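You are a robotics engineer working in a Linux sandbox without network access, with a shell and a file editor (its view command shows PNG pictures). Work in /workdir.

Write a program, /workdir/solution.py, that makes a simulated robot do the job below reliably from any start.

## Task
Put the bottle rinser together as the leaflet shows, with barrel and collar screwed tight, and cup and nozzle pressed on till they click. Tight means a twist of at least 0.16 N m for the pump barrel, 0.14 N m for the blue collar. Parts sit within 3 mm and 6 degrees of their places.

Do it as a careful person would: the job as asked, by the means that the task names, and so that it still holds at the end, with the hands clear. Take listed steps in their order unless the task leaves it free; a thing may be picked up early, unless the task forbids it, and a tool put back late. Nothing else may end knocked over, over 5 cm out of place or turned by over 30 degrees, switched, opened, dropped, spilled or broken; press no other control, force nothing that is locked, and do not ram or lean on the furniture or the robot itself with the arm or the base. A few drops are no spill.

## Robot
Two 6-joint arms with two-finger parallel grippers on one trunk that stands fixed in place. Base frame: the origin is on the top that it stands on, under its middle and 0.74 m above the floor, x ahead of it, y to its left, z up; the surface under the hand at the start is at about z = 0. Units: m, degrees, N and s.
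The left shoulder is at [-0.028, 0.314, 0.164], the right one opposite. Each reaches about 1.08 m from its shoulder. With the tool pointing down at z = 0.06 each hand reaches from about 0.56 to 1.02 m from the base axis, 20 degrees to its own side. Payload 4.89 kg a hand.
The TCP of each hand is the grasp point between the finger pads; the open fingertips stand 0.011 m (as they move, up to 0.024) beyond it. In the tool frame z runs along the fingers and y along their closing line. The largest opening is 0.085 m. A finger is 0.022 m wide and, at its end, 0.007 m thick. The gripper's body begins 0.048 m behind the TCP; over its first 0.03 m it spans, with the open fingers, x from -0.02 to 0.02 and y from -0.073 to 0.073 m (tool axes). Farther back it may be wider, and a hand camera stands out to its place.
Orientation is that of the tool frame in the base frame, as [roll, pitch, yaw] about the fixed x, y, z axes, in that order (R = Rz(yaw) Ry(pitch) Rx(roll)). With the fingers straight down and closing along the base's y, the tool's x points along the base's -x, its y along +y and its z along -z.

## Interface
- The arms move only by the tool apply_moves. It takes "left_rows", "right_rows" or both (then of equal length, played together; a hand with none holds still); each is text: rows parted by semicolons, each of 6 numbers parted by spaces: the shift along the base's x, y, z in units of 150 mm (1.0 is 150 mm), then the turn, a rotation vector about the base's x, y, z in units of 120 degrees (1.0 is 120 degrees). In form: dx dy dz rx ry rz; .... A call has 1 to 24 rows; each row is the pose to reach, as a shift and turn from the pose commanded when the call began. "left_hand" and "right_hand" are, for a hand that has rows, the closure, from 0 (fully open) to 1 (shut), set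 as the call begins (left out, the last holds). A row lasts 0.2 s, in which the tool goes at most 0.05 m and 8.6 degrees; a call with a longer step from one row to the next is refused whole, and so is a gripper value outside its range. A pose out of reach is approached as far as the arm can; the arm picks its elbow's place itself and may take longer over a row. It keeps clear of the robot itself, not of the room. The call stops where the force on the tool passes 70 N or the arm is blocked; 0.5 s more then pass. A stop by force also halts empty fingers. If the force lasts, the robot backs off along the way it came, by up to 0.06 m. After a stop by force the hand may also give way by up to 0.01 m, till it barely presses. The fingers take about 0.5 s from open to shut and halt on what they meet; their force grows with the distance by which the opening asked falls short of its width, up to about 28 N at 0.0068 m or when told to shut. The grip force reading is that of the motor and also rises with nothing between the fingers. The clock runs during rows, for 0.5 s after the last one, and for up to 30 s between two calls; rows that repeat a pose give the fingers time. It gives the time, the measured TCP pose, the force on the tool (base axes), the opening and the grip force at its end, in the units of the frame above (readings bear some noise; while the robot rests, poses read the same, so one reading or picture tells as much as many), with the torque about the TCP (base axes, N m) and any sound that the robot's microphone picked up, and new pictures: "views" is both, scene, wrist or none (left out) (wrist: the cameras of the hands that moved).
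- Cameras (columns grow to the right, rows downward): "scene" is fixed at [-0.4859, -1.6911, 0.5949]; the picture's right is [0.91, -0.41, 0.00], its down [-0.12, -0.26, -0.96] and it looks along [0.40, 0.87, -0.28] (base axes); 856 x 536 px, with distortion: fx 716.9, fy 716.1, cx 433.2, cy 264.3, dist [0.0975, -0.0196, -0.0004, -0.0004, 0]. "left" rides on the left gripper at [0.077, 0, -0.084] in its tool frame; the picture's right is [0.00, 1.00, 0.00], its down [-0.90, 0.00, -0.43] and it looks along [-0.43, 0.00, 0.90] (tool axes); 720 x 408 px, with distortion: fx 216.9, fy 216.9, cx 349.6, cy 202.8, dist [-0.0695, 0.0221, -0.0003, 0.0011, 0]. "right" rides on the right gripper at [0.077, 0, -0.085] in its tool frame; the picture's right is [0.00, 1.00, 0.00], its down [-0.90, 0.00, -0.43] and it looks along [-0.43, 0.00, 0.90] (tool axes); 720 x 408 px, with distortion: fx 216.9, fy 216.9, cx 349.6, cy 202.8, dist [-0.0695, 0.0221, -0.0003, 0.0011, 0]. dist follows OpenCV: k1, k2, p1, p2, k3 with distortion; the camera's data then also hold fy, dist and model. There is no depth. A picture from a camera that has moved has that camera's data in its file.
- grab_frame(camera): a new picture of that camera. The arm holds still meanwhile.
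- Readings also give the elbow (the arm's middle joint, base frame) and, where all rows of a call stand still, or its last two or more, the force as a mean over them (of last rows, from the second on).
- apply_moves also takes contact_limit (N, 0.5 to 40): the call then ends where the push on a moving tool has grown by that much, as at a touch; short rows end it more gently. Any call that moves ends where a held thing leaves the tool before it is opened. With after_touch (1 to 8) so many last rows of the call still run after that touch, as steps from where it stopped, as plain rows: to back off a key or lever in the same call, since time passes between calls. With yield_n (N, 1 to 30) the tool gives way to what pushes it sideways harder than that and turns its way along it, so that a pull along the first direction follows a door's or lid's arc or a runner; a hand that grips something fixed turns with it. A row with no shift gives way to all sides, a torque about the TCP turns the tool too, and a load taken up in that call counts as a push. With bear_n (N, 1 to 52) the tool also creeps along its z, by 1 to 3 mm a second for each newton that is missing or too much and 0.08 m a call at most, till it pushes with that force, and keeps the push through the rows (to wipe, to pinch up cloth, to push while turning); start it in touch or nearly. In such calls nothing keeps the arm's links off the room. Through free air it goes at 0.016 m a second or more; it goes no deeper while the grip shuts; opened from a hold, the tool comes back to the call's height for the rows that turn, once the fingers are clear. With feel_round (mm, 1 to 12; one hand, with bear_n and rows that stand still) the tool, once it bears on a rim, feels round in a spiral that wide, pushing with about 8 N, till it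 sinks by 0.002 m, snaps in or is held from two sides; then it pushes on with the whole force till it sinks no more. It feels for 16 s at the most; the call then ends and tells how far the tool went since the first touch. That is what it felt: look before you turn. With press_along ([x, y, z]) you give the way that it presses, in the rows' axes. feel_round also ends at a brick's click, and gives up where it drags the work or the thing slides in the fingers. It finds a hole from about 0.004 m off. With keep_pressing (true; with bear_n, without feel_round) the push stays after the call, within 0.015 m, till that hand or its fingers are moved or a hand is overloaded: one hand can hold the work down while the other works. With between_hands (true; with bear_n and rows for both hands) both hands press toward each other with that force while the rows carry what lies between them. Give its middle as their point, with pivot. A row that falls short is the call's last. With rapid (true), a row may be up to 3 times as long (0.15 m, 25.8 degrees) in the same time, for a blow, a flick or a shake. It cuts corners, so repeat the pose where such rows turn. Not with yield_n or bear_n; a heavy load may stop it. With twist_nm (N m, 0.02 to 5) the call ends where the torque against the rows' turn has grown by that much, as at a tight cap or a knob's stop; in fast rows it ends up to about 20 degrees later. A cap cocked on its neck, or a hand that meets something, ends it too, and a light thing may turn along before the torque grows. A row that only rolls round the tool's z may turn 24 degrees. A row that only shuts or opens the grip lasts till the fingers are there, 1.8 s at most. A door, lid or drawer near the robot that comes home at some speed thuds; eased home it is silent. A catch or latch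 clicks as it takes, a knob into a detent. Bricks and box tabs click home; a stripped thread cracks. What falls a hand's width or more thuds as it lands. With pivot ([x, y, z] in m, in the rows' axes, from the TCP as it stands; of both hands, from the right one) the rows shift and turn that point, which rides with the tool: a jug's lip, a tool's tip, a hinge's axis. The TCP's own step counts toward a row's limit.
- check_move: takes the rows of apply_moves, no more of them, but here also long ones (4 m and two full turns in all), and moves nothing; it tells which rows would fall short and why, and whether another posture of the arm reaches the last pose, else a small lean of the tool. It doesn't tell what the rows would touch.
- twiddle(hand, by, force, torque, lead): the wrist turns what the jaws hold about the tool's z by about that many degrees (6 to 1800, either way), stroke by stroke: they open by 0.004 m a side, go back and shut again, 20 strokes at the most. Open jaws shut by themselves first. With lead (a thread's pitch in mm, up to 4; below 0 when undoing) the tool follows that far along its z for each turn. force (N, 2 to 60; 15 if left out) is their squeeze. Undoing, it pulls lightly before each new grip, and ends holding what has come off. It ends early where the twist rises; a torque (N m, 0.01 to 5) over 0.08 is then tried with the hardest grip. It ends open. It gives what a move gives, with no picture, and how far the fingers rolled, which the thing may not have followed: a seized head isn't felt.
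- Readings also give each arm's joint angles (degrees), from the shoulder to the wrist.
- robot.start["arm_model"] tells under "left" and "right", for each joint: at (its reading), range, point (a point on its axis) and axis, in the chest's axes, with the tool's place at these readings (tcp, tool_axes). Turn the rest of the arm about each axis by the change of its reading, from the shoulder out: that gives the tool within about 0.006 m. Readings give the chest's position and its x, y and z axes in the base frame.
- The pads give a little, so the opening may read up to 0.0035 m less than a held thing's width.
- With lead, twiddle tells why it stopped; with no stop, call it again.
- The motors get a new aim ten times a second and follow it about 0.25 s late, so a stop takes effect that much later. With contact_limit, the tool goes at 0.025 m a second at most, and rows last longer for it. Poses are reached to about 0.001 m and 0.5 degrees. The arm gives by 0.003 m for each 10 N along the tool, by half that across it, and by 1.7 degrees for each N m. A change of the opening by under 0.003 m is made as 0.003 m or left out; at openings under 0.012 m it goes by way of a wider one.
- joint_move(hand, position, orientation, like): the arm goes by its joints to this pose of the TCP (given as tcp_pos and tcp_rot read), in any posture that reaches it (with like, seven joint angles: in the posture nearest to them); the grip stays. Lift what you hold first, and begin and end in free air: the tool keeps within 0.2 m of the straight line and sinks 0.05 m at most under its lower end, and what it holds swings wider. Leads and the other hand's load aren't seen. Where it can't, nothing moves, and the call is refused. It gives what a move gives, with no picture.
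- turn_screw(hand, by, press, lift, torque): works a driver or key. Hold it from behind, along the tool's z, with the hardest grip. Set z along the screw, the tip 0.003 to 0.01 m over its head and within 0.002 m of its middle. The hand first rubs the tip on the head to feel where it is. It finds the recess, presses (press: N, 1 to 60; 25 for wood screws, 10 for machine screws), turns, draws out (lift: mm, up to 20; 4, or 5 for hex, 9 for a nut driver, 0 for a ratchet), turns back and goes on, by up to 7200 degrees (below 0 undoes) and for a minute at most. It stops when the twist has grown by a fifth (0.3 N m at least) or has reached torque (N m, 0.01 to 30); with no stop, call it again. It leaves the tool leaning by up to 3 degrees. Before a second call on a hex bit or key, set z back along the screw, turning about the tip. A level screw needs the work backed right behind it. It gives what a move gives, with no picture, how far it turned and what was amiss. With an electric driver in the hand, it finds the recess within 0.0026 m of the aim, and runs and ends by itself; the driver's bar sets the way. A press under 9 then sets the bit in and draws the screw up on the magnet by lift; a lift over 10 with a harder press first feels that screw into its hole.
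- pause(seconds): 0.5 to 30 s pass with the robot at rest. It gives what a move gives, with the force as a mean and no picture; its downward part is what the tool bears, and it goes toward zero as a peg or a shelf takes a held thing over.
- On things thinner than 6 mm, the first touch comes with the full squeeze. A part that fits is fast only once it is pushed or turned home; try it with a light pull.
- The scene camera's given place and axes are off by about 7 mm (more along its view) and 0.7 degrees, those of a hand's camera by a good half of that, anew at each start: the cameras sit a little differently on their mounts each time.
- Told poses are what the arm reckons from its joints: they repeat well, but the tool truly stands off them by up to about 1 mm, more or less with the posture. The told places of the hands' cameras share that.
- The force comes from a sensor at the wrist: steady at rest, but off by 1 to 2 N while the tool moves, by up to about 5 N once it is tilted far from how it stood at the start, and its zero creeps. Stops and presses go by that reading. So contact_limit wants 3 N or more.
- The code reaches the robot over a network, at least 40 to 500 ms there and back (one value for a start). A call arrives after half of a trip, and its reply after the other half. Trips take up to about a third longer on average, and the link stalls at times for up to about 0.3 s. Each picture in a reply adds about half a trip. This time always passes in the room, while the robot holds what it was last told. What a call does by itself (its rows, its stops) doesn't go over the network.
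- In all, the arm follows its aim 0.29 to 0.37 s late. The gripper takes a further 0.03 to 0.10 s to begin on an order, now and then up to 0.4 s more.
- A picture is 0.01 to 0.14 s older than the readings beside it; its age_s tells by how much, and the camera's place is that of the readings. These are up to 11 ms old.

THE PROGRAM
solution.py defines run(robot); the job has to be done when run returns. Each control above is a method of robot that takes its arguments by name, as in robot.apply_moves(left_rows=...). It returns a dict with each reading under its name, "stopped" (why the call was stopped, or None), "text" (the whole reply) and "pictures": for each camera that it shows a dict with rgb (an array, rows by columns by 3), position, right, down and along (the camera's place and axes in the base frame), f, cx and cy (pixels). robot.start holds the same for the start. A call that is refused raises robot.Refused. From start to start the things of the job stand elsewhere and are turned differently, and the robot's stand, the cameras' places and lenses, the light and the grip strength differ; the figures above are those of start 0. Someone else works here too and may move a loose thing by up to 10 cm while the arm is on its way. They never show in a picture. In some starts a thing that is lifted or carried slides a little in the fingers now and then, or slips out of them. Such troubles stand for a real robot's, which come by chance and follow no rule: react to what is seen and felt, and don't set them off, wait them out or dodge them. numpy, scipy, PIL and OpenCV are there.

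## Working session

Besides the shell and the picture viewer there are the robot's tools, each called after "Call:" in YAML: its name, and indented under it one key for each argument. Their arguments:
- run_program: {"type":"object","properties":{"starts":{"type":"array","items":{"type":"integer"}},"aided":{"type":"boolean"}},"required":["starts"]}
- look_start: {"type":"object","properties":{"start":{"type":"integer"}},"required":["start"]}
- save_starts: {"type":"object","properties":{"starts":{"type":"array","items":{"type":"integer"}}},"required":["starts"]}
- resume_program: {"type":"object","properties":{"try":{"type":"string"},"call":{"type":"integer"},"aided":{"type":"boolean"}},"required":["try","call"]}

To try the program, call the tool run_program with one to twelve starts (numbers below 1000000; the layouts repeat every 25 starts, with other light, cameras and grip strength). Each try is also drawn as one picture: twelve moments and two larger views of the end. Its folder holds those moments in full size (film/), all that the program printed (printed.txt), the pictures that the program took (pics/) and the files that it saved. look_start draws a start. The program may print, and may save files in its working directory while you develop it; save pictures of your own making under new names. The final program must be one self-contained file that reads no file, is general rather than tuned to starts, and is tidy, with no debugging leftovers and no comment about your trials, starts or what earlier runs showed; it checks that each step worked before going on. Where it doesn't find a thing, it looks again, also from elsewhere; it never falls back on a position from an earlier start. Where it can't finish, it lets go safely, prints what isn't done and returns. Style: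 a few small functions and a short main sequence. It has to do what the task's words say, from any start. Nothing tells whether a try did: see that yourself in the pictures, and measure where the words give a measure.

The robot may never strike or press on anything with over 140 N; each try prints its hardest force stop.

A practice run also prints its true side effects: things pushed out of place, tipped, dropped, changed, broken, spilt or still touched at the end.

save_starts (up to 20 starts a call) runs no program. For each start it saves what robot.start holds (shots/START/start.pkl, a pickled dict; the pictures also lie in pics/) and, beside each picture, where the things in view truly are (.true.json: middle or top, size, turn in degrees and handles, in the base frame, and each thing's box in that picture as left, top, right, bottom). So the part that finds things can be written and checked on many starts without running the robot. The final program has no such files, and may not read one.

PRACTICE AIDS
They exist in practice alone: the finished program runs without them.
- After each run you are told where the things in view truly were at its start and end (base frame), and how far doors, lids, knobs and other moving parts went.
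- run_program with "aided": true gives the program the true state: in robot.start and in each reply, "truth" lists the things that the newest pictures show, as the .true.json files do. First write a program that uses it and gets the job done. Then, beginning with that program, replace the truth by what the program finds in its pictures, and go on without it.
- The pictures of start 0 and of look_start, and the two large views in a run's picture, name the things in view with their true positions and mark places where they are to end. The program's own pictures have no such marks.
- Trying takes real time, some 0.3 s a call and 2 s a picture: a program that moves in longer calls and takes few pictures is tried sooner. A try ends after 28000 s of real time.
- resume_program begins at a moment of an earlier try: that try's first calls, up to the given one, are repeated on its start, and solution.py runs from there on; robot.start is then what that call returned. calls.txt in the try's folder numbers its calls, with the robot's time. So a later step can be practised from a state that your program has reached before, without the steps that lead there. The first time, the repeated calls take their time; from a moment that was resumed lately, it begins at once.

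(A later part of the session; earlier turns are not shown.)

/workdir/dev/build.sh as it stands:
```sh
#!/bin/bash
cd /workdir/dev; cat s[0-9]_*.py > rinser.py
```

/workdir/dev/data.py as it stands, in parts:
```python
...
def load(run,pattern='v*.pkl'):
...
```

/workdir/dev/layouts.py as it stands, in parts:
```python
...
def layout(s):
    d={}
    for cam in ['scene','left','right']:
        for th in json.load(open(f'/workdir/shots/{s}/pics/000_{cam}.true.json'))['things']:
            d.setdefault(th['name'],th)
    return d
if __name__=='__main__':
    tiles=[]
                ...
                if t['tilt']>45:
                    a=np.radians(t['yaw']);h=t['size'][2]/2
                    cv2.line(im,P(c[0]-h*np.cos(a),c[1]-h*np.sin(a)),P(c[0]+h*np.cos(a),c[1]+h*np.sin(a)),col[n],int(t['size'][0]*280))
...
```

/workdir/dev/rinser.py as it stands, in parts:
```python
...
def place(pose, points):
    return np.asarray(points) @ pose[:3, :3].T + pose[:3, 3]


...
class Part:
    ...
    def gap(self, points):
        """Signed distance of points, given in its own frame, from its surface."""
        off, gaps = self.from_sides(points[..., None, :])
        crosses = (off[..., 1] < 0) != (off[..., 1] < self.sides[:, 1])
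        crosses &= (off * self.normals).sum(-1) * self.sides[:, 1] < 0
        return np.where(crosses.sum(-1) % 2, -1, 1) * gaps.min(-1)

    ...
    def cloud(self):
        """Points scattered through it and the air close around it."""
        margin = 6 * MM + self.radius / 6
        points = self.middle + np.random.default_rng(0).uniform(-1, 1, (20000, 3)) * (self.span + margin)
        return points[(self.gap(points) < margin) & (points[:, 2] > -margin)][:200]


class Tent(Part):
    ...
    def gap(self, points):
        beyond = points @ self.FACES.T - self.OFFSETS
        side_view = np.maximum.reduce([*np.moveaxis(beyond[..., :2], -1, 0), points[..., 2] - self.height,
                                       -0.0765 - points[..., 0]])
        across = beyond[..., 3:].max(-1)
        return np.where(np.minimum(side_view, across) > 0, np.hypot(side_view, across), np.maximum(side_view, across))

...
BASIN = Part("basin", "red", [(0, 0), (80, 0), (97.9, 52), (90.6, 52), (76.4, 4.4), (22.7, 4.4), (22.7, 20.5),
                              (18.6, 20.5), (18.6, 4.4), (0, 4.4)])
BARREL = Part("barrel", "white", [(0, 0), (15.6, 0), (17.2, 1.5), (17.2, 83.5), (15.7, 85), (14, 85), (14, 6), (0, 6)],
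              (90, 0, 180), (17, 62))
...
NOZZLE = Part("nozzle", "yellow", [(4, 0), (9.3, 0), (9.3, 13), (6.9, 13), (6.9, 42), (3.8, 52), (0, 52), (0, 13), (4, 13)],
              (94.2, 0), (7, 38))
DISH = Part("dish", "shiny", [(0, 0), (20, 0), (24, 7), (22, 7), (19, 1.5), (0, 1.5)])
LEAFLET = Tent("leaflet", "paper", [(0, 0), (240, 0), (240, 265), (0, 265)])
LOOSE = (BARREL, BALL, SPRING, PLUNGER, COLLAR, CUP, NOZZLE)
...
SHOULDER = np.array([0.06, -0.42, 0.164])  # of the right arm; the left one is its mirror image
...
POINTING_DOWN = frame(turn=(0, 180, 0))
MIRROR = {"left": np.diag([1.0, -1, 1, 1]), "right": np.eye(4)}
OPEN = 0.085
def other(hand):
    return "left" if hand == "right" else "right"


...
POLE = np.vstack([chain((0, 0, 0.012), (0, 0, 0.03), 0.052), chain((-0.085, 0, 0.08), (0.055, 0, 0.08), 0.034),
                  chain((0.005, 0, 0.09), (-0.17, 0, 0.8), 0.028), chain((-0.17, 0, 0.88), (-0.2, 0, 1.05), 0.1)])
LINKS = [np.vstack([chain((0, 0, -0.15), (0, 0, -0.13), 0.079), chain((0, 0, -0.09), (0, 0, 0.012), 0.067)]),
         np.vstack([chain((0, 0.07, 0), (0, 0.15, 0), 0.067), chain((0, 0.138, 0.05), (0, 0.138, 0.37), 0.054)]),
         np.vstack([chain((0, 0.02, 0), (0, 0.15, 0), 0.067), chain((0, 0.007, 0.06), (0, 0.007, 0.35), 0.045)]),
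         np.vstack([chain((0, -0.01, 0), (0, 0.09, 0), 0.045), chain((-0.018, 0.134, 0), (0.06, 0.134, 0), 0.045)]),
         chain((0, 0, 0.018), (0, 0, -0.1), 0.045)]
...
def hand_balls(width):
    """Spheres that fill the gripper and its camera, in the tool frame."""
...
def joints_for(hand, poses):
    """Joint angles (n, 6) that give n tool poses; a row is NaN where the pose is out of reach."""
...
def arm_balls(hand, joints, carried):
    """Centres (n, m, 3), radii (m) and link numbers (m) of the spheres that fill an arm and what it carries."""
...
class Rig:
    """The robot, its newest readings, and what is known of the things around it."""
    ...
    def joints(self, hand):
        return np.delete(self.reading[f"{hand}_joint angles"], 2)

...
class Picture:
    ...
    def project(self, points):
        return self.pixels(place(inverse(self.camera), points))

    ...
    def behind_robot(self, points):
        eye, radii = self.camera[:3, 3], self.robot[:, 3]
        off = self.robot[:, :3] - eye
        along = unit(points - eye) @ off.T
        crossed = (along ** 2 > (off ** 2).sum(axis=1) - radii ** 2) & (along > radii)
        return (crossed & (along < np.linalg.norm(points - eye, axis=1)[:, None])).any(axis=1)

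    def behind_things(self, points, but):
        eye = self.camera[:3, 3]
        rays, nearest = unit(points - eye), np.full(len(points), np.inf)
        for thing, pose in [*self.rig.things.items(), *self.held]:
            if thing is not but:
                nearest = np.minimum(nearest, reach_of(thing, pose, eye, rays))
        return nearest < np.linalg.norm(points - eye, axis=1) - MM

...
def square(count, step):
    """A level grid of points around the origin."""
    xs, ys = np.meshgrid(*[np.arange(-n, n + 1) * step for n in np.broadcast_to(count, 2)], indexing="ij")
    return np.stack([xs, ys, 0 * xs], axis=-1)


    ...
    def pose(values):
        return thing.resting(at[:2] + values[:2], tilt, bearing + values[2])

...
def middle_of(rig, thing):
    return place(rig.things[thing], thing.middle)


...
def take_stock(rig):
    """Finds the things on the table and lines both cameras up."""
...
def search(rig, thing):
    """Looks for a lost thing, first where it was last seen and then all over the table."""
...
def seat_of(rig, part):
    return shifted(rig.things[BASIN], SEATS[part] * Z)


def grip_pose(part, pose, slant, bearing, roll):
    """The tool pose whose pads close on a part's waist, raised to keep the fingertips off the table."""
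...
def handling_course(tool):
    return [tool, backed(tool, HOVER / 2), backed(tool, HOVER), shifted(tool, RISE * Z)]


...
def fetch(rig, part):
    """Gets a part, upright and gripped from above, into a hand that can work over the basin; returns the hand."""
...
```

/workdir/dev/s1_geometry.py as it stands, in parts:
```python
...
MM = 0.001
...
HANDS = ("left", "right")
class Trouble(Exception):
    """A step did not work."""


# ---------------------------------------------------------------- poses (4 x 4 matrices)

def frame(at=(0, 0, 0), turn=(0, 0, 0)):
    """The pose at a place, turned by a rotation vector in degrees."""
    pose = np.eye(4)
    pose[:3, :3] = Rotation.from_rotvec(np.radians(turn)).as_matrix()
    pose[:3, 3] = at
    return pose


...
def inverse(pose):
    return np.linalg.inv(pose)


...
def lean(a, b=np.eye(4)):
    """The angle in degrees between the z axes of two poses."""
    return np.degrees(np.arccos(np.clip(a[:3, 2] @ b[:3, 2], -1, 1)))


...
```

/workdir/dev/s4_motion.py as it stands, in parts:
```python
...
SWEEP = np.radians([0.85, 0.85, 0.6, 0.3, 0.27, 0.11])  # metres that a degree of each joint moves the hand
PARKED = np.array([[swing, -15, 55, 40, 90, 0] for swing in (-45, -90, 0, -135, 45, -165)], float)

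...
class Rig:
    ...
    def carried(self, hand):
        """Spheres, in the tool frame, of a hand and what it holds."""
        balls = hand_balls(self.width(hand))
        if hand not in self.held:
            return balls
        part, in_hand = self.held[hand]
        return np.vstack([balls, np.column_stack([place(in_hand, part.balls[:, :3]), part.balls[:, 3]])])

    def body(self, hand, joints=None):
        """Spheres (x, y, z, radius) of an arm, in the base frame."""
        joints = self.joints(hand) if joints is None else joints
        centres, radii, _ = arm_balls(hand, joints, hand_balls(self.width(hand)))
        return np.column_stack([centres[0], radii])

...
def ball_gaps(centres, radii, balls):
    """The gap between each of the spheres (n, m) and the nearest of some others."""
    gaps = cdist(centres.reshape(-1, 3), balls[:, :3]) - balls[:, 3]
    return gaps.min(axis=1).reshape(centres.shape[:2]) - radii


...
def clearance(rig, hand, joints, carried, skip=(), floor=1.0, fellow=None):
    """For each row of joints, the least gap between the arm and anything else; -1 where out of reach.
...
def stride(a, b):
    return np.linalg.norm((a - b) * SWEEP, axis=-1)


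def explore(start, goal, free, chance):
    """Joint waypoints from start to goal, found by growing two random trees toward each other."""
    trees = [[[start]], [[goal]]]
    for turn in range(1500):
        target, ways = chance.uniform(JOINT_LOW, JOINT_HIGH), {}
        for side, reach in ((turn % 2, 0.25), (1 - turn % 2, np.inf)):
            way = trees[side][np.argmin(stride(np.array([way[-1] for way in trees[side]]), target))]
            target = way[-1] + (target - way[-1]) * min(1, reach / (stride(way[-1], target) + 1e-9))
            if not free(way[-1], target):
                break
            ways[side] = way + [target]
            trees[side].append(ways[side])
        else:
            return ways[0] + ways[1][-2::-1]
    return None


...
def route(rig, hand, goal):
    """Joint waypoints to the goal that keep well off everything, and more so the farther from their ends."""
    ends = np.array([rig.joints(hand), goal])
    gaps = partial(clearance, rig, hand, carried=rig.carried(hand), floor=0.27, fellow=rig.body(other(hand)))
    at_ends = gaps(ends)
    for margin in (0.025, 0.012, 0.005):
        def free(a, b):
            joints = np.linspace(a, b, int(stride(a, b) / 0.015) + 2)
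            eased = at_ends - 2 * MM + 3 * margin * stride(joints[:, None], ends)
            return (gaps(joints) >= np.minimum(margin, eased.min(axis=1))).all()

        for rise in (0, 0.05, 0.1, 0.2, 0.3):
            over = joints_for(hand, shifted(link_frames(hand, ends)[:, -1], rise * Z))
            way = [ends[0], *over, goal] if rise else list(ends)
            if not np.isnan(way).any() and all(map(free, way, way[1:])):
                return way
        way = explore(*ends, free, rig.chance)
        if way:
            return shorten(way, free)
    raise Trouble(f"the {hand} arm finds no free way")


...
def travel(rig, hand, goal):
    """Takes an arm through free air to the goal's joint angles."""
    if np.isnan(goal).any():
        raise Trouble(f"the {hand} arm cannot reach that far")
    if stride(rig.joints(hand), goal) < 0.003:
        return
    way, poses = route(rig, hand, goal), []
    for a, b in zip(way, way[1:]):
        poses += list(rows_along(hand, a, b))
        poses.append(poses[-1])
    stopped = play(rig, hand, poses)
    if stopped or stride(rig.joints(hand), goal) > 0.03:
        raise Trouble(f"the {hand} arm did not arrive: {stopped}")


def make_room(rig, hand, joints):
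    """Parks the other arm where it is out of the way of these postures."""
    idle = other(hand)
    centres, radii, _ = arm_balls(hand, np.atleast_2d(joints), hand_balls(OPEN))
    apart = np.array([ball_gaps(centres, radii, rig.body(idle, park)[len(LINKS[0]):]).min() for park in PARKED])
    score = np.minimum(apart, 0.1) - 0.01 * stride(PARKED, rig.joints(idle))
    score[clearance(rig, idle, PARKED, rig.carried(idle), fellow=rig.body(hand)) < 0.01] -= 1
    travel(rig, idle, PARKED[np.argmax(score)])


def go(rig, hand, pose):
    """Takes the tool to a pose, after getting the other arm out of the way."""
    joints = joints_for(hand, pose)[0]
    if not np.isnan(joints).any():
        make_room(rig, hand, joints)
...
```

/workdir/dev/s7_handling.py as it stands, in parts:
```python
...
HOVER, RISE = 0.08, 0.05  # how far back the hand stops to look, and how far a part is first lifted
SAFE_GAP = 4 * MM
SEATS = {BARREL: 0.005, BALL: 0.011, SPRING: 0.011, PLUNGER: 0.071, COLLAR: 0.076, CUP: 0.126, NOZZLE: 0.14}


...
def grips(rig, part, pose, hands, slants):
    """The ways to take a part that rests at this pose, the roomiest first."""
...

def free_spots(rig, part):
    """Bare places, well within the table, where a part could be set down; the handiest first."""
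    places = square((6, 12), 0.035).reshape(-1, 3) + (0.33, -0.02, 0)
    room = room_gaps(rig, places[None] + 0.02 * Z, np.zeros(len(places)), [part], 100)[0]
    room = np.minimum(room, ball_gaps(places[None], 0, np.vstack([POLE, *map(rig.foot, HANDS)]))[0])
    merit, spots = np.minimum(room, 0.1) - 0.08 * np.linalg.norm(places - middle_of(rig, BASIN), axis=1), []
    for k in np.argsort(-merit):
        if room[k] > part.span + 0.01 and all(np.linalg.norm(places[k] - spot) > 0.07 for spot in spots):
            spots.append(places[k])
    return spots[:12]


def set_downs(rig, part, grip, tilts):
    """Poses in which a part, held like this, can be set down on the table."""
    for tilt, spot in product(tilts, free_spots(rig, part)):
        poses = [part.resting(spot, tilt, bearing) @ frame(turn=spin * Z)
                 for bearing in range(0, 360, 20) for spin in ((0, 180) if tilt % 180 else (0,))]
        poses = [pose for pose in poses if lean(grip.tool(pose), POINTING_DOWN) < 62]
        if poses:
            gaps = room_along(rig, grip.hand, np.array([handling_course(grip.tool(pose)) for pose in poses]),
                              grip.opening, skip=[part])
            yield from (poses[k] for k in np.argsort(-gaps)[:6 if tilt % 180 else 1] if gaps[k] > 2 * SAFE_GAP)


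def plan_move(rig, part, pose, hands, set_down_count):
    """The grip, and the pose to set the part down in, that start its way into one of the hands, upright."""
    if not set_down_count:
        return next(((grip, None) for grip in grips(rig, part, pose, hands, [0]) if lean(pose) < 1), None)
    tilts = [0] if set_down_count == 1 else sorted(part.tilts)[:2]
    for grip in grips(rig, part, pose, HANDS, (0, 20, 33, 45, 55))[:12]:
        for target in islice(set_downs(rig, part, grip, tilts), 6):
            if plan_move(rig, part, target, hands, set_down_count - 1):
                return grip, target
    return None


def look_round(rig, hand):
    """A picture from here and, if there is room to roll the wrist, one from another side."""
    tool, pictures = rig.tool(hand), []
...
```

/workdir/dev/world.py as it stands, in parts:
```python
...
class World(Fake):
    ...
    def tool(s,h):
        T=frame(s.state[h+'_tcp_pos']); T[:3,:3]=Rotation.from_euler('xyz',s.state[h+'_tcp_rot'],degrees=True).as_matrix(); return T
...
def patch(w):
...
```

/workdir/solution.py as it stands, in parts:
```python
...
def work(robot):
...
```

```bash
cd /workdir/dev; export OMP_NUM_THREADS=1; python layouts.py | grep -v '\[\] \[\]' | cut -c1-150; ls ../runs | tr '\n' ' '; sleep 100; cat /tmp/a.txt /tmp/b.txt | cut -c1-170 | uniq -c | grep -A3 -E ' (19|2[0-4]|4[4-9]) sim'
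```

```text
0 ['valve ball', 'little dish'] ['leaflet']
1 [] ['leaflet']
2 ['valve ball', 'little dish'] ['leaflet']
3 ['little dish'] ['leaflet']
4 [] ['leaflet']
5 [] ['leaflet']
6 [] ['leaflet']
7 [] ['leaflet']
8 ['little dish'] ['hopper']
9 [] ['leaflet']
10 ['little dish'] ['leaflet']
11 [] ['leaflet']
12 [] ['leaflet']
13 [] ['leaflet']
14 [] ['leaflet']
15 [] ['leaflet']
16 [] ['leaflet']
17 ['spray nozzle', 'little dish'] ['leaflet']
18 ['valve ball'] ['leaflet']
19 ['spray nozzle', 'little dish'] ['leaflet']
20 [] ['leaflet']
21 ['little dish'] ['leaflet']
22 ['little dish'] ['leaflet']
23 ['valve ball', 'little dish'] ['leaflet']
24 ['pump plunger'] ['leaflet']
003_start1 004_start1 005_start1 006_start1 007_start1 008_start1 009_start1 010_start1 011_start0 011_start17 011_start19 011_start8 013_start25 013_start27 013_start28 013_start29 013_start30 013_start31 013_start32 013_start34 013_start35 013_start36 013_start43 013_start48       1 19 sim 1089.6 calls 454 pics 131 cpu 131 moves 7
      2    Trying again: the nozzle is nowhere to be seen.
      8    fake: row out of reach
      3    Trying again: the nozzle is nowhere to be seen.
--
      1 20 sim 633.4 calls 296 pics 64 cpu 4 moves 9
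      1 21 sim 685.3 calls 319 pics 69 cpu 26 moves 10
      1 22 sim 673.1 calls 315 pics 68 cpu 7 moves 10
      1 23 sim 874.0 calls 346 pics 111 cpu 22 moves 3
      5    Trying again: the ball is nowhere to be seen.
      1    Stopped: the ball could not be fitted. Not fitted: ball, spring, plunger, collar, cup, nozzle.
      1 24 sim 940.3 calls 383 pics 121 cpu 24 moves 5
      5    Trying again: the plunger is nowhere to be seen.
      1    Stopped: the plunger could not be fitted. Not fitted: plunger, collar, cup, nozzle.
      1 25 sim 255.3 calls 103 pics 34 cpu 33 moves 2
--
      1 44 sim 1090.4 calls 454 pics 131 cpu 139 moves 7
      2    Trying again: the nozzle is nowhere to be seen.
      8    fake: row out of reach
      3    Trying again: the nozzle is nowhere to be seen.
--
      1 45 sim 183.4 calls 94 pics 38 cpu 5 moves 1
      5    Trying again: the barrel is not where it seemed to be.
      1    Stopped: the barrel could not be fitted. Not fitted: barrel, ball, spring, plunger, collar, cup, nozzle.
      1 46 sim 640.3 calls 297 pics 64 cpu 11 moves 9
      1 47 sim 665.7 calls 313 pics 68 cpu 7 moves 10
      1 48 sim 252.2 calls 104 pics 34 cpu 38 moves 2
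      1    Trying again: the right arm finds no free way.
      1      File "/workdir/dev/rinser.py", line 1320, in run
      1      File "/workdir/dev/rinser.py", line 1290, in fit_part
--
      1 49 sim 886.7 calls 359 pics 116 cpu 19 moves 4
      5    Trying again: the plunger is nowhere to be seen.
      1    Stopped: the plunger could not be fitted. Not fitted: plunger, collar, cup, nozzle.
```

View /tmp/lay.png

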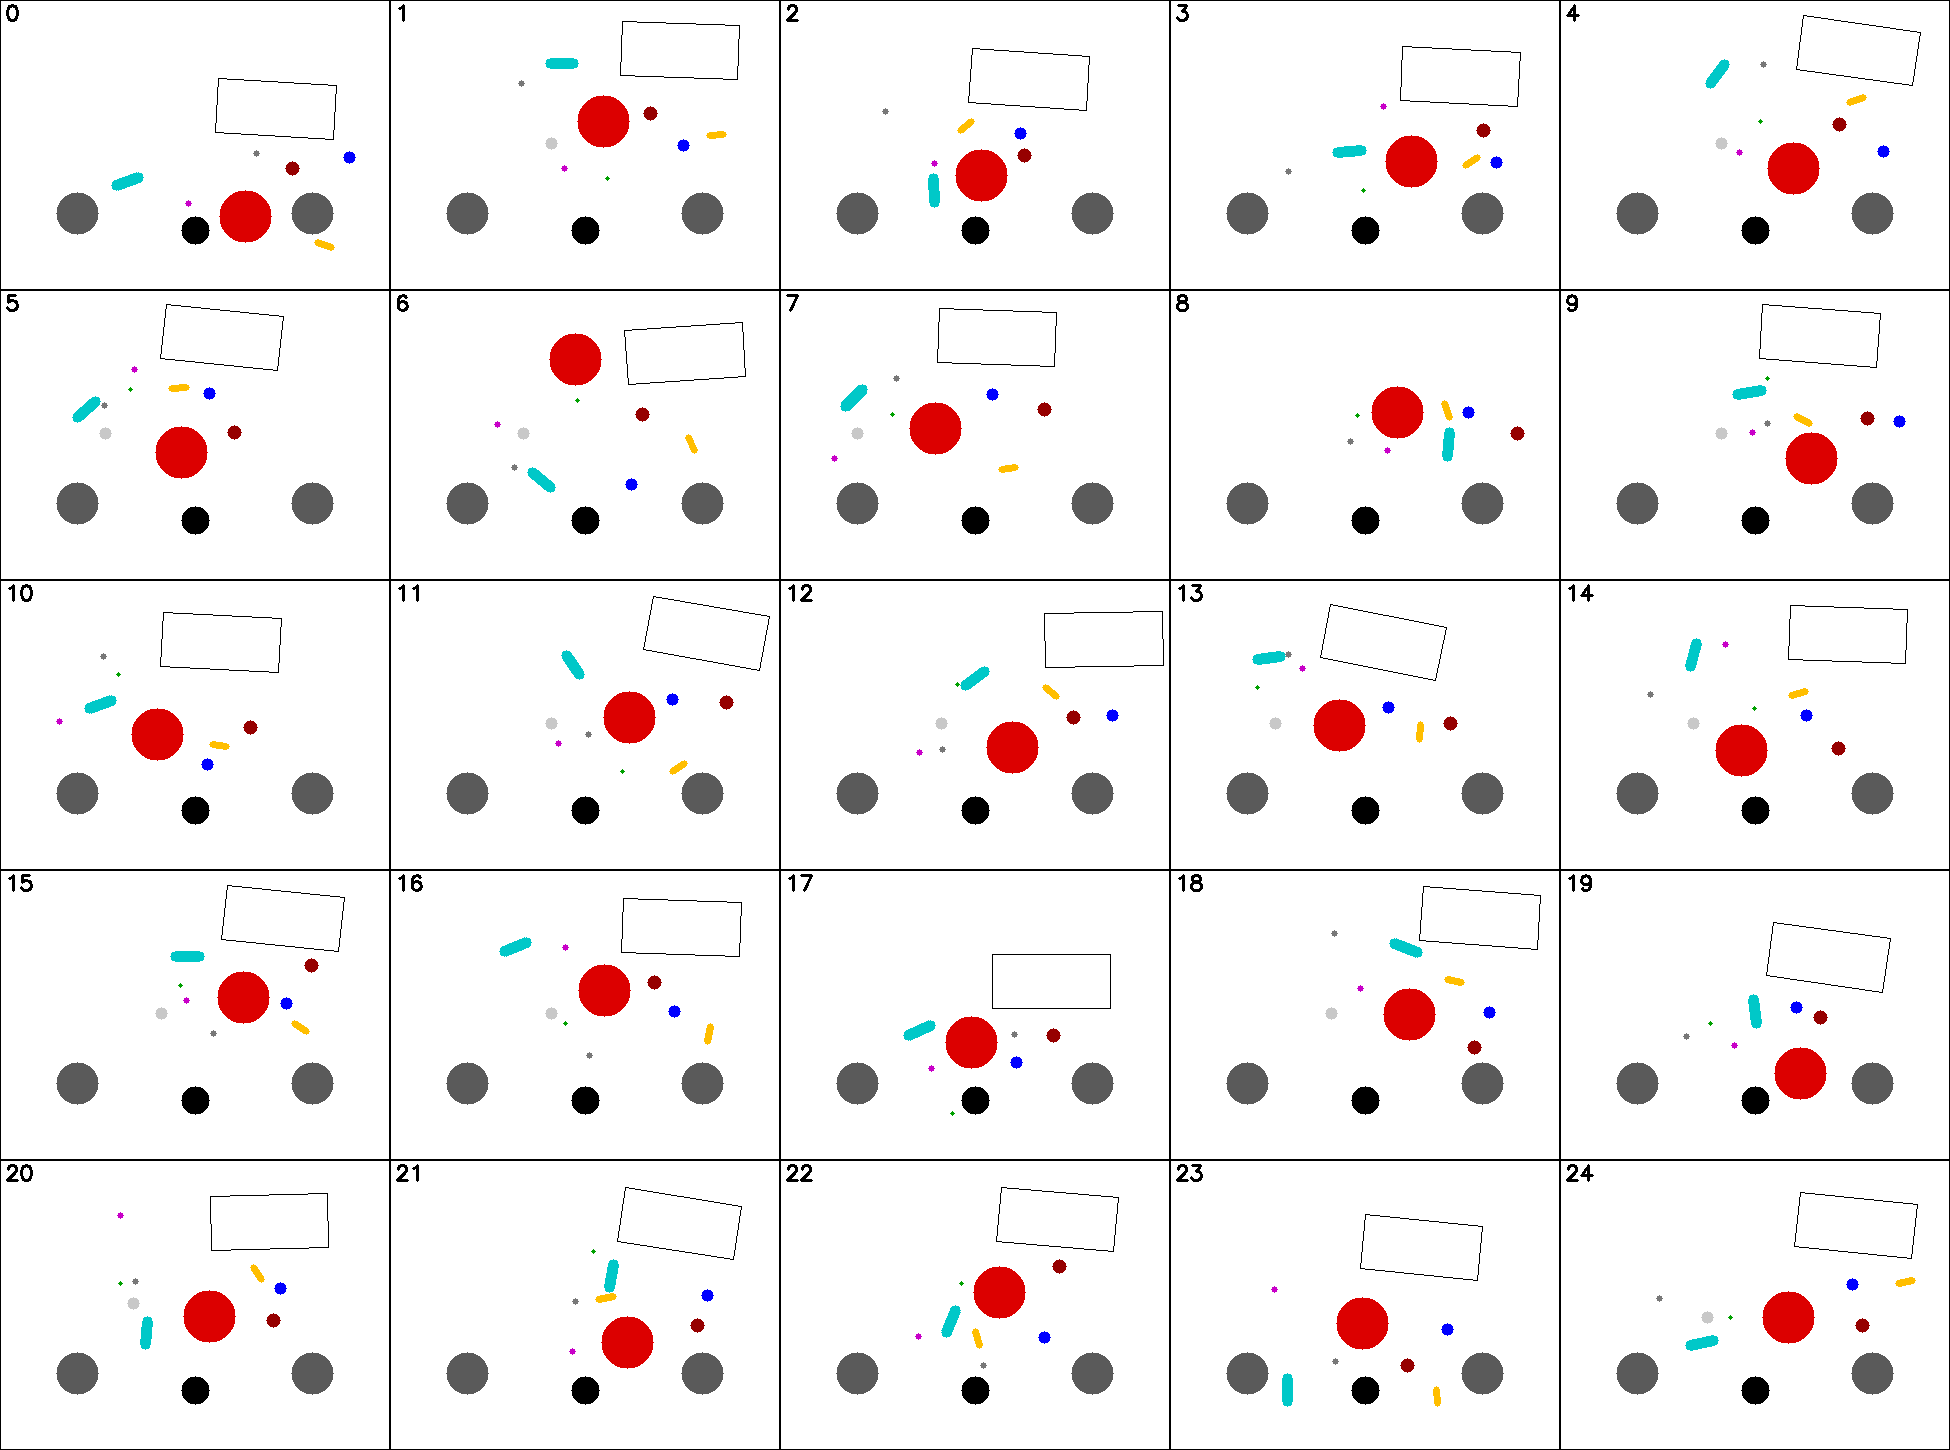

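```bash
cd /workdir/dev; export OMP_NUM_THREADS=1; cat > merge_truth.py <<'EOF'
import glob,pickle,json,os
out={}
for s in range(25):
    d={}
    for cam in ['scene','left','right']:
        for th in json.load(open(f'/workdir/shots/{s}/pics/000_{cam}.true.json'))['things']:
            d.setdefault(th['name'],th)
    for run in glob.glob('/workdir/runs/01[1-9]_start*')+glob.glob('/workdir/runs/0[2-9]?_start*'):
        if int(run.split('start')[-1])%25==s:
            for f in sorted(glob.glob(run+'/v*.pkl'))[:24]:
                for n,t in pickle.load(open(f,'rb'))['truth'].items(): d.setdefault(n,t)
    out[s]=d; print(s,[n for n in('rinser basin','valve ball','pump spring','pump plunger','pump barrel','blue collar','neck cup','spray nozzle','leaflet') if n not in d],end='; ')
json.dump(out,open('layouts.json','w'))
EOF
python merge_truth.py; python - <<'EOF'
import re
s=open('layouts.py').read()
a=s.index('    d={}\n'); b=s.index("if __name__")
s=s[:a]+"    return json.load(open('/workdir/dev/layouts.json'))[str(s)]\n"+s[b:]
s=s.replace("a=np.radians(t['yaw']);","a=np.radians(t['yaw']+(85 if n=='pump barrel' else 0));")
open('layouts.py','w').write(s)
EOF
python - <<'EOF'
import layouts
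for s in (0,2,17,18,19,23,24,8):
    print(s,{n:(t['centre'],t['yaw']) for n,t in layouts.layout(s).items() if n in('valve ball','spray nozzle','pump plunger','leaflet')})
EOF
```

```text
0 []; 1 []; 2 []; 3 []; 4 []; 5 []; 6 []; 7 []; 8 []; 9 []; 10 []; 11 []; 12 []; 13 []; 14 []; 15 []; 16 []; 17 []; 18 []; 19 []; 20 []; 21 []; 22 []; 23 []; 24 ['pump plunger']; 0 {'pump plunger': ([0.096, 0.022, 0.041], 71.0), 'spray nozzle': ([-0.054, -0.462, 0.008], 70.0), 'leaflet': ([0.432, -0.289, 0.133], -93.0), 'valve ball': ([0.146, 0.007, 0.008], 70.0)}
2 {'pump plunger': ([0.238, 0.145, 0.041], 115.0), 'spray nozzle': ([0.37, 0.033, 0.008], -52.0), 'leaflet': ([0.538, -0.194, 0.133], -94.0), 'valve ball': ([0.252, 0.214, 0.008], 27.0)}
17 {'valve ball': ([-0.048, 0.079, 0.008], -95.0), 'pump plunger': ([0.112, 0.157, 0.041], -28.0), 'leaflet': ([0.423, -0.274, 0.133], -90.0), 'spray nozzle': ([0.094, -0.28, 0.008], -68.0)}
18 {'pump plunger': ([0.399, 0.016, 0.041], -23.0), 'spray nozzle': ([0.425, -0.32, 0.008], -102.0), 'leaflet': ([0.65, -0.412, 0.133], -94.0), 'valve ball': ([0.251, 0.012, 0.008], -26.0)}
19 {'valve ball': ([0.273, 0.158, 0.008], -98.0), 'pump plunger': ([0.196, 0.073, 0.041], -72.0), 'leaflet': ([0.51, -0.262, 0.133], -98.0), 'spray nozzle': ([0.201, -0.365, 0.008], -45.0)}
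23 {'pump plunger': ([0.358, 0.324, 0.041], 175.0), 'spray nozzle': ([-0.023, -0.257, 0.008], -174.0), 'leaflet': ([0.509, -0.202, 0.133], -96.0), 'valve ball': ([0.152, 0.208, 0.008], -157.0)}
24 {'valve ball': ([0.26, 0.086, 0.008], 171.0), 'spray nozzle': ([0.387, -0.537, 0.008], -78.0), 'leaflet': ([0.588, -0.361, 0.133], -96.0)}
8 {'valve ball': ([0.374, 0.027, 0.008], -94.0), 'pump plunger': ([0.249, -0.08, 0.041], 7.0), 'spray nozzle': ([0.392, -0.293, 0.008], 21.0), 'leaflet': ([0.593, -0.453, 0.133], -92.0)}
```

```bash
cd /workdir/dev; export OMP_NUM_THREADS=1; python - <<'EOF'
import json
d=json.load(open('layouts.json')); d['24']['pump plunger']=dict(name='pump plunger',centre=[.3,.1,.041],yaw=0,tilt=0,size=[.025,.025,.082]); json.dump(d,open('layouts.json','w'))
EOF
cat /tmp/dry7.txt | sed -n 14,30p; cat > /tmp/t1.py <<'EOF'
import sys; sys.path.insert(0,'/workdir/dev')
from world import *
import world
w=World(7); patch(w); rig=Rig(w)
import io,contextlib
with contextlib.redirect_stdout(io.StringIO()): take_stock(rig)
old=M.review_around
def ra(rig,thing,pictures):
    p=pictures[0]; P=w.poses[thing]; pts=place(P,thing.cloud[:20])
    print(p.hand,p.tool.round(2),p.project(pts).round()[:3],p.behind_robot(pts).mean(),p.behind_things(pts,thing).mean()); return old(rig,thing,pictures)
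M.review_around=ra
try: fetch(rig,BARREL)
except Trouble as e: print(e)
EOF
python /tmp/t1.py
```

```text
review dish 0.012 0.7 [0. 0. 0.] 0
review barrel 0.012 0.7 [0. 0. 0.] 90
move barrel right ['left', 'right'] slant 33 0.058 (array([0.267, 0.057, 0.017]), 90)
review dish 0.012 0.7 [0. 0. 0.] 0
review barrel 0.012 0.7 [0. 0. 0.] 90
set down barrel [-0. -0. -0.]
review basin 0.012 0.7 [0. 0. 0.] 0
review barrel 0.012 0 None None
review barrel 0.13 0 None None
Trying again: the barrel is not where it seemed to be.
spot barrel 0.7 [0.26  0.015 0.017]
review basin 0.012 0.7 [0. 0. 0.] 0
review barrel 0.012 0.7 [0. 0. 0.] 90
review basin 0.012 0.7 [0. 0. 0.] 0
review barrel 0.012 0 None None
review barrel 0.13 0 None None
Trying again: the barrel is not where it seemed to be.
right [[-0.22 -0.97  0.13  0.39]
 [-0.84  0.26  0.48  0.34]
 [-0.5   0.   -0.87  0.13]
 [ 0.    0.    0.    1.  ]] [[339. 164.]
 [341. 177.]
 [343. 206.]] 0.0 0.0
review dish 0.012 0.7 [0. 0. 0.] 0
review barrel 0.012 0.7 [0. 0. 0.] 90
move barrel right ['left', 'right'] slant 33 0.058 (array([0.267, 0.057, 0.017]), 90)
right [[-0.73  0.53  0.42  0.41]
 [ 0.67  0.65  0.34  0.41]
 [-0.09  0.54 -0.84  0.09]
 [ 0.    0.    0.    1.  ]] [[278. 205.]
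 [299. 185.]
 [321. 200.]] 0.0 0.0
review dish 0.012 0.7 [0. 0. 0.] 0
review barrel 0.012 0.7 [0. 0. 0.] 90
set down barrel [-0. -0. -0.]
right [[ 0.22  0.97 -0.13  0.28]
 [ 0.84 -0.26 -0.48  0.12]
 [-0.5   0.   -0.87  0.13]
 [ 0.    0.    0.    1.  ]] [[339. 170.]
 [353. 178.]
 [358. 206.]] 0.0 0.55
review basin 0.012 0.7 [0. 0. 0.] 0
review barrel 0.012 0 None None
review barrel 0.13 0 None None
the barrel is not where it seemed to be
```

```bash
cd /workdir/dev; export OMP_NUM_THREADS=1; cat patch.py; sed -n 12,22p /tmp/dry2.txt; sed -n 12,22p /tmp/dry25.txt;  grep -n "move" /tmp/dry9.txt /tmp/dry11.txt | tail -4
```

```text
import re
s=open('/workdir/dev/xlib.py').read()
s=s.replace("'t:','pictures'))]","'t:','pictures','left joints','right joints','stopped in row'))]")
s=s.replace("print('STOP',d['stopped'])","print('STOP',d['stopped'][:90])")
open('/workdir/dev/xlib.py','w').write(s)
spot spring 0.7 [0.423 0.318 0.03 ]
spot dish 0 None
spot ball 0 None
spot dish 0 None
review basin 0.012 0.7 [0. 0. 0.] 0
review barrel 0.012 0.7 [0. 0. 0.] 90
move barrel right ['left', 'right'] slant 33 0.058 (array([ 0.155, -0.16 ,  0.   ]), 0)
Trying again: the left arm finds no free way.
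review basin 0.012 0.7 [0. 0. 0.] 0
review barrel 0.012 0.7 [0. 0. 0.] 90
move barrel right ['left', 'right'] slant 33 0.058 (array([ 0.155, -0.16 ,  0.   ]), 0)
spot spring 0.7 [ 0.275 -0.22   0.03 ]
spot dish 0 None
spot ball 0 None
spot dish 0 None
review barrel 0.012 0.7 [0. 0. 0.] 90
move barrel right ['left', 'right'] slant 33 0.058 (array([ 0.19 , -0.195,  0.   ]), 0)
review barrel 0.012 0.7 [0. 0. 0.] 90
set down barrel [0. 0. 0.]
move barrel left ['left', 'right'] slant 0 0.058 None
review basin 0.012 0.7 [0. 0. 0.] 0
review spring 0.012 0.7 [0. 0. 0.] 0
/tmp/dry11.txt:32:move spring right ['left', 'right'] slant 0 0.048 None
/tmp/dry11.txt:38:move plunger right ['left', 'right'] slant 0 0.036000000000000004 None
/tmp/dry11.txt:43:move collar right ['left', 'right'] slant 0 0.0694 None
/tmp/dry11.txt:51:move cup right ['left', 'right'] slant 0 0.07400000000000001 None
```

```bash
cd /workdir/dev; export OMP_NUM_THREADS=1; cat > /tmp/t2.py <<'EOF'
import sys; sys.path.insert(0,'/workdir/dev')
from world import *
np.set_printoptions(precision=3,suppress=True,linewidth=150)
for st in map(int,sys.argv[1:]):
    w=World(st); patch(w)
    oe=M.explore
    class Done(Exception): pass
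    def ex(a,b,free,ch):
        t=time.time(); r=oe(a,b,free,ch)
        fr=sys._getframe(1).f_locals; rig=fr['rig']; h=fr['hand']
        if r is None:
            sys.stderr.write(f"{st} {h} {a.round()} -> {b.round()} gaps {fr['at_ends']} other {rig.joints(other(h)).round()} tool {rig.tool(h)[:3,3]} {rig.tool(other(h))[:3,3]} t={time.time()-t:.0f}\n"); raise Done
        return r
    M.explore=ex
    import io,contextlib
    with contextlib.redirect_stdout(io.StringIO()):
        try: M.run(w)
        except Done: pass
    M.explore=oe
EOF
python /tmp/t2.py 2 25 48 9 19 21 4
```

```text
2 left [ 45. -15.  55.  40.  90.   0.] -> [-165.  -15.   55.   40.   90.    0.] gaps [0.026 0.026] other [ 64.  43.  60.  74.  81. 152.] tool [0.136 0.154 0.633] [0.187 0.235 0.13 ] t=10
25 right [ 45. -15.  55.  40.  90.  -0.] -> [-90. -15.  55.  40.  90.   0.] gaps [0.026 0.026] other [  66.   24.   95.  119.   90. -129.] tool [ 0.136 -0.154  0.633] [ 0.19  -0.195  0.124] t=9
48 right [ 45. -15.  55.  40.  90.   0.] -> [-135.  -15.   55.   40.   90.    0.] gaps [0.026 0.026] other [ 67.  38.  77.  83.  97. -11.] tool [ 0.136 -0.154  0.633] [ 0.194 -0.148  0.078] t=9
19 right [ 51. -40. 130.  90.  90.  11.] -> [-44.  -7. 139.  86.  89.   1.] gaps [0.026 0.023] other [ 45. -15.  55.  40.  90.  -0.] tool [ 0.095 -0.164  0.246] [0.136 0.154 0.633] t=9
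21 right [  0. -15.  55.  40.  90.   0.] -> [-165.  -15.   55.   40.   90.    0.] gaps [0.026 0.026] other [  66.   11.   87.   98.   90. -114.] tool [ 0.302 -0.286  0.633] [ 0.17  -0.152  0.286] t=7
4 right [ 43.  12. 119.  75. 105. -10.] -> [-165.  -15.   55.   40.   90.    0.] gaps [0.026 0.026] other [ 45. -15.  55.  40.  90.   0.] tool [ 0.194 -0.198  0.109] [0.136 0.154 0.633] t=10
```

```bash
cd /workdir/dev; export OMP_NUM_THREADS=1; cat > ed.py <<'EOF'
"""Development only: sub(file, old, new) and redef(file, name, text)."""
import re
def sub(f,old,new):
    s=open('/workdir/dev/'+f).read(); assert s.count(old)==1,(f,old[:60],s.count(old)); open('/workdir/dev/'+f,'w').write(s.replace(old,new))
def redef(f,name,text):
    s=open('/workdir/dev/'+f).read(); m=re.search(r'^(def|class) '+name+r'\b.*?(?=\n\n\n|\Z)',s,re.S|re.M); assert m,name
    new=s[:m.start()]+text.strip('\n')+s[m.end():] if text.strip() else s[:m.start()].rstrip('\n')+s[m.end():]
    open('/workdir/dev/'+f,'w').write(new.rstrip('\n')+'\n')
EOF
python - <<'EOF'
from ed import *
sub('s4_motion.py','for swing in (-45, -90, 0, -135, 45, -165)]','for swing in (-45, -90, -135, -165, 0, 45)]')
redef('s4_motion.py','make_room','''
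def make_room(rig, hand, joints):
    """Parks the other arm where it is out of the way of a posture, if need be after drawing this one back."""
    idle = other(hand)
    centres, radii, _ = arm_balls(hand, joints, hand_balls(OPEN))
    apart = np.array([ball_gaps(centres, radii, rig.body(idle, park)[len(LINKS[0]):]).min() for park in PARKED])
    score = np.minimum(apart, np.where(PARKED[:, 0] < 0, 0.08, 0.04)) - 0.005 * stride(PARKED, rig.joints(idle))
    score[clearance(rig, idle, PARKED, rig.carried(idle)) < 0.01] -= 1
    try:
        travel(rig, idle, PARKED[np.argmax(score)])
    except NoWay:
        travel(rig, hand, PARKED[0])
        travel(rig, idle, PARKED[np.argmax(score)])
''')
sub('s1_geometry.py','''    """A step did not work."""
''','''    """A step did not work."""


class NoWay(Trouble):
    """An arm cannot get to a place; it has not moved."""
''')
sub('s4_motion.py','raise Trouble(f"the {hand} arm finds no free way")','raise NoWay(f"the {hand} arm finds no free way")')
sub('s4_motion.py','raise Trouble(f"the {hand} arm cannot reach that far")','raise NoWay(f"the {hand} arm cannot reach that far")')
sub('s4_motion.py','for turn in range(1500):','for turn in range(700):')
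redef('s7_handling.py','free_spots','''
def free_spots(rig, part):
    """Bare places, well within the table and off the shoulders' sweep, where a part could be set down."""
    places = square((6, 12), 0.035).reshape(-1, 3) + (0.33, -0.02, 0.03)
    room = [thing.gap(place(inverse(pose), places)) for thing, pose in rig.things.items() if thing is not part]
    room.append(np.linalg.norm(places - POLE[0, :3], axis=1) - 0.12)
    room += [np.linalg.norm((places - place(MIRROR[hand], SHOULDER))[:, :2], axis=1) - 0.2 for hand in HANDS]
    room, spots = np.min(room, axis=0), []
    for k in np.argsort(0.08 * np.linalg.norm(places - middle_of(rig, BASIN), axis=1) - np.minimum(room, 0.11)):
        if room[k] > part.span + 0.01 and all(np.linalg.norm(places[k] - spot) > 0.07 for spot in spots):
            spots.append(places[k])
    return spots[:12]
''')
redef('s7_handling.py','plan_move','''
def plan_move(rig, part, pose, hands, set_down_count):
    """The grip, and the pose to set the part down in, that start its way into one of the hands, upright."""
    if not set_down_count:
        return next(((grip, None) for grip in grips(rig, part, pose, hands, [0]) if lean(pose) < 1), None)
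    tilts = [0] if set_down_count == 1 else [tilt for tilt in sorted(part.tilts) if tilt < 180][::-1]
    ways = (grip for grip in grips(rig, part, pose, HANDS, (0, 20, 33, 45, 55))
            if set_down_count > 1 or lean(grip.tool(frame()), POINTING_DOWN) < STEEPEST)
    for grip in islice(ways, 12):
        for target in islice(set_downs(rig, part, grip, tilts), 6):
            if plan_move(rig, part, target, hands, set_down_count - 1):
                return grip, target
    return None
''')
sub('s7_handling.py','POINTING_DOWN) < 62]','POINTING_DOWN) < STEEPEST]')
sub('s7_handling.py','SAFE_GAP = 4 * MM\n','SAFE_GAP = 4 * MM\nSTEEPEST = 62  # degrees that the hand may lean when it sets a part down\n')
EOF
./build.sh; (timeout 500 python world.py q $(seq 0 24) > /tmp/a.txt &  timeout 500 python world.py q $(seq 25 49) > /tmp/b.txt; wait); cat /tmp/a.txt /tmp/b.txt | cut -c1-170 | uniq -c | grep -B1 -E "Trying|Stopp|File|Error|fake|cpu [0-9][0-9]+" | grep -v '^--'; wc -l /tmp/a.txt /tmp/b.txt
```

```text
      1 0 sim 677.4 calls 302 pics 64 cpu 15 moves 9
      5    Trying again: no hand can get at the nozzle.
      1    Stopped: the nozzle could not be fitted. Not fitted: nozzle.
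      1 6 sim 672.9 calls 315 pics 68 cpu 4 moves 10
      1 7 sim 726.4 calls 340 pics 73 cpu 16 moves 11
      1 11 sim 541.7 calls 253 pics 55 cpu 3 moves 7
      5    Trying again: no hand can get at the nozzle.
      1    Stopped: the nozzle could not be fitted. Not fitted: nozzle.
      1 18 sim 656.1 calls 301 pics 63 cpu 4 moves 9
      1 19 sim 641.6 calls 298 pics 64 cpu 13 moves 9
      1 20 sim 651.8 calls 300 pics 64 cpu 4 moves 9
      1 21 sim 666.2 calls 304 pics 64 cpu 18 moves 9
      1 24 sim 692.5 calls 319 pics 68 cpu 6 moves 10
      1 25 sim 634.8 calls 282 pics 59 cpu 15 moves 8
      5    Trying again: no hand can get at the nozzle.
      1    Stopped: the nozzle could not be fitted. Not fitted: nozzle.
      1 31 sim 678.0 calls 316 pics 68 cpu 4 moves 10
      1 32 sim 682.7 calls 319 pics 68 cpu 14 moves 10
      1 36 sim 549.0 calls 254 pics 55 cpu 3 moves 7
      5    Trying again: no hand can get at the nozzle.
      1    Stopped: the nozzle could not be fitted. Not fitted: nozzle.
      1 43 sim 687.4 calls 320 pics 68 cpu 4 moves 10
      1 44 sim 630.8 calls 296 pics 64 cpu 13 moves 9
      1 45 sim 650.3 calls 299 pics 64 cpu 4 moves 9
      1 46 sim 658.5 calls 303 pics 64 cpu 19 moves 9
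  37 /tmp/a.txt
  37 /tmp/b.txt
  74 total
```

```bash
cd /workdir/dev; export OMP_NUM_THREADS=1; cat > /tmp/t3.py <<'EOF'
import sys; sys.path.insert(0,'/workdir/dev')
from world import *
np.set_printoptions(precision=3,suppress=True,linewidth=150)
for st in map(int,sys.argv[1:]):
    w=World(st); rig=Rig(w); rig.things={k:v for k,v in w.poses.items() if k in(BASIN,LEAFLET,NOZZLE,DISH)}
    for p in LOOSE[:-1]: rig.things[p]=seat_of(rig,p)
    part=NOZZLE; pose=rig.things[part]; print(st,middle_of(rig,part),pose[:3,2])
    b0=np.degrees(np.arctan2(pose[1,2],pose[0,2]))
    for hand in HANDS:
        for db in (0,180):
          for roll in (0,180):
            out=[]
            for slant in (0,10,20,33,45,55,65):
                T=grip_pose(part,pose,slant,b0+db,roll); c=np.array(handling_course(T)); q=joints_for(hand,c)
                g=clearance(rig,hand,q,hand_balls(.026),[part]); out.append('  nan' if np.isnan(q).any() else f'{g.min()*1000:5.0f}')
            print('  ',hand,db,roll,' '.join(out))
EOF
python /tmp/t3.py 0 11 17 19 23
```

```text
0 [-0.054 -0.462  0.008] [ 0.341  0.937 -0.073]
   left 0 0   -57   -41   -43   -43   -44   -49   -54
   left 0 180   -57   -41   -43   -43   -44   -49   -54
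   left 180 0   -57   nan   nan   nan   nan   nan   nan
   left 180 180   -57   nan   nan   nan   nan   nan   nan
   right 0 0   nan   nan   nan   nan   nan   nan   nan
   right 0 180   nan   nan   nan   nan   nan   nan   nan
   right 180 0   nan   nan   nan   nan   -52   -89  -118
   right 180 180   nan   nan   nan   nan   -52   -89  -118
11 [ 0.152 -0.335  0.008] [ 0.572 -0.817 -0.073]
   left 0 0   -14   -13   -10   nan   nan   nan   nan
   left 0 180   -14   -13   -10   nan   nan   nan   nan
   left 180 0   -14   -10    -5     1    -6   -25   -45
   left 180 180   -14   -10    -5     1    -6   -25   -45
   right 0 0   nan   nan   nan   nan   -68   -50   -30
   right 0 180   nan   nan   nan   nan   nan   nan   nan
   right 180 0   nan   nan   nan   nan   nan   nan    -5
   right 180 180   nan   nan   nan   nan   nan   nan   -32
17 [ 0.094 -0.28   0.008] [ 0.374 -0.925 -0.073]
   left 0 0    13    -2   -23   nan   nan   nan   nan
   left 0 180    -0   nan   nan   nan   nan   nan   nan
   left 180 0    -0     8    20   -26   nan   nan   nan
   left 180 180    13    23    23   -26   -57   -67   -83
   right 0 0   nan   nan   nan   nan   nan   nan   nan
   right 0 180   nan   nan   nan   nan   nan   nan   nan
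   right 180 0   nan   nan   nan    24    -1   -46   -62
   right 180 180   nan   nan   nan    24    -1   -46   -62
19 [ 0.201 -0.365  0.008] [ 0.705 -0.705 -0.073]
   left 0 0    22    23   nan   nan   nan   nan   nan
   left 0 180    22    23   nan   nan   nan   nan   nan
   left 180 0    22    11     2   -31   -48   -47   -47
   left 180 180    22    11     2   -31   -48   -47   -47
   right 0 0   nan   nan   -46   -21     6     5   -26
   right 0 180   nan   nan   nan   nan   nan   nan   nan
   right 180 0   nan   nan   nan   nan   nan   nan   nan
   right 180 180   nan   nan   nan   nan   nan   nan   nan
23 [-0.023 -0.257  0.008] [-0.992 -0.104 -0.073]
   left 0 0    22    23    10   -30   -57   -61   -65
   left 0 180    22    23    10   -30   -57   -61   -65
   left 180 0    22    23    23    24    23    14    -5
   left 180 180    22    23    23    24    16    -8   -32
   right 0 0   nan   nan   nan    24    23    14    -5
   right 0 180   nan   nan   nan    24    16    -8   -32
   right 180 0   nan   nan   nan   nan   nan   nan   -50
   right 180 180   nan   nan   nan   nan   nan   nan   nan
```

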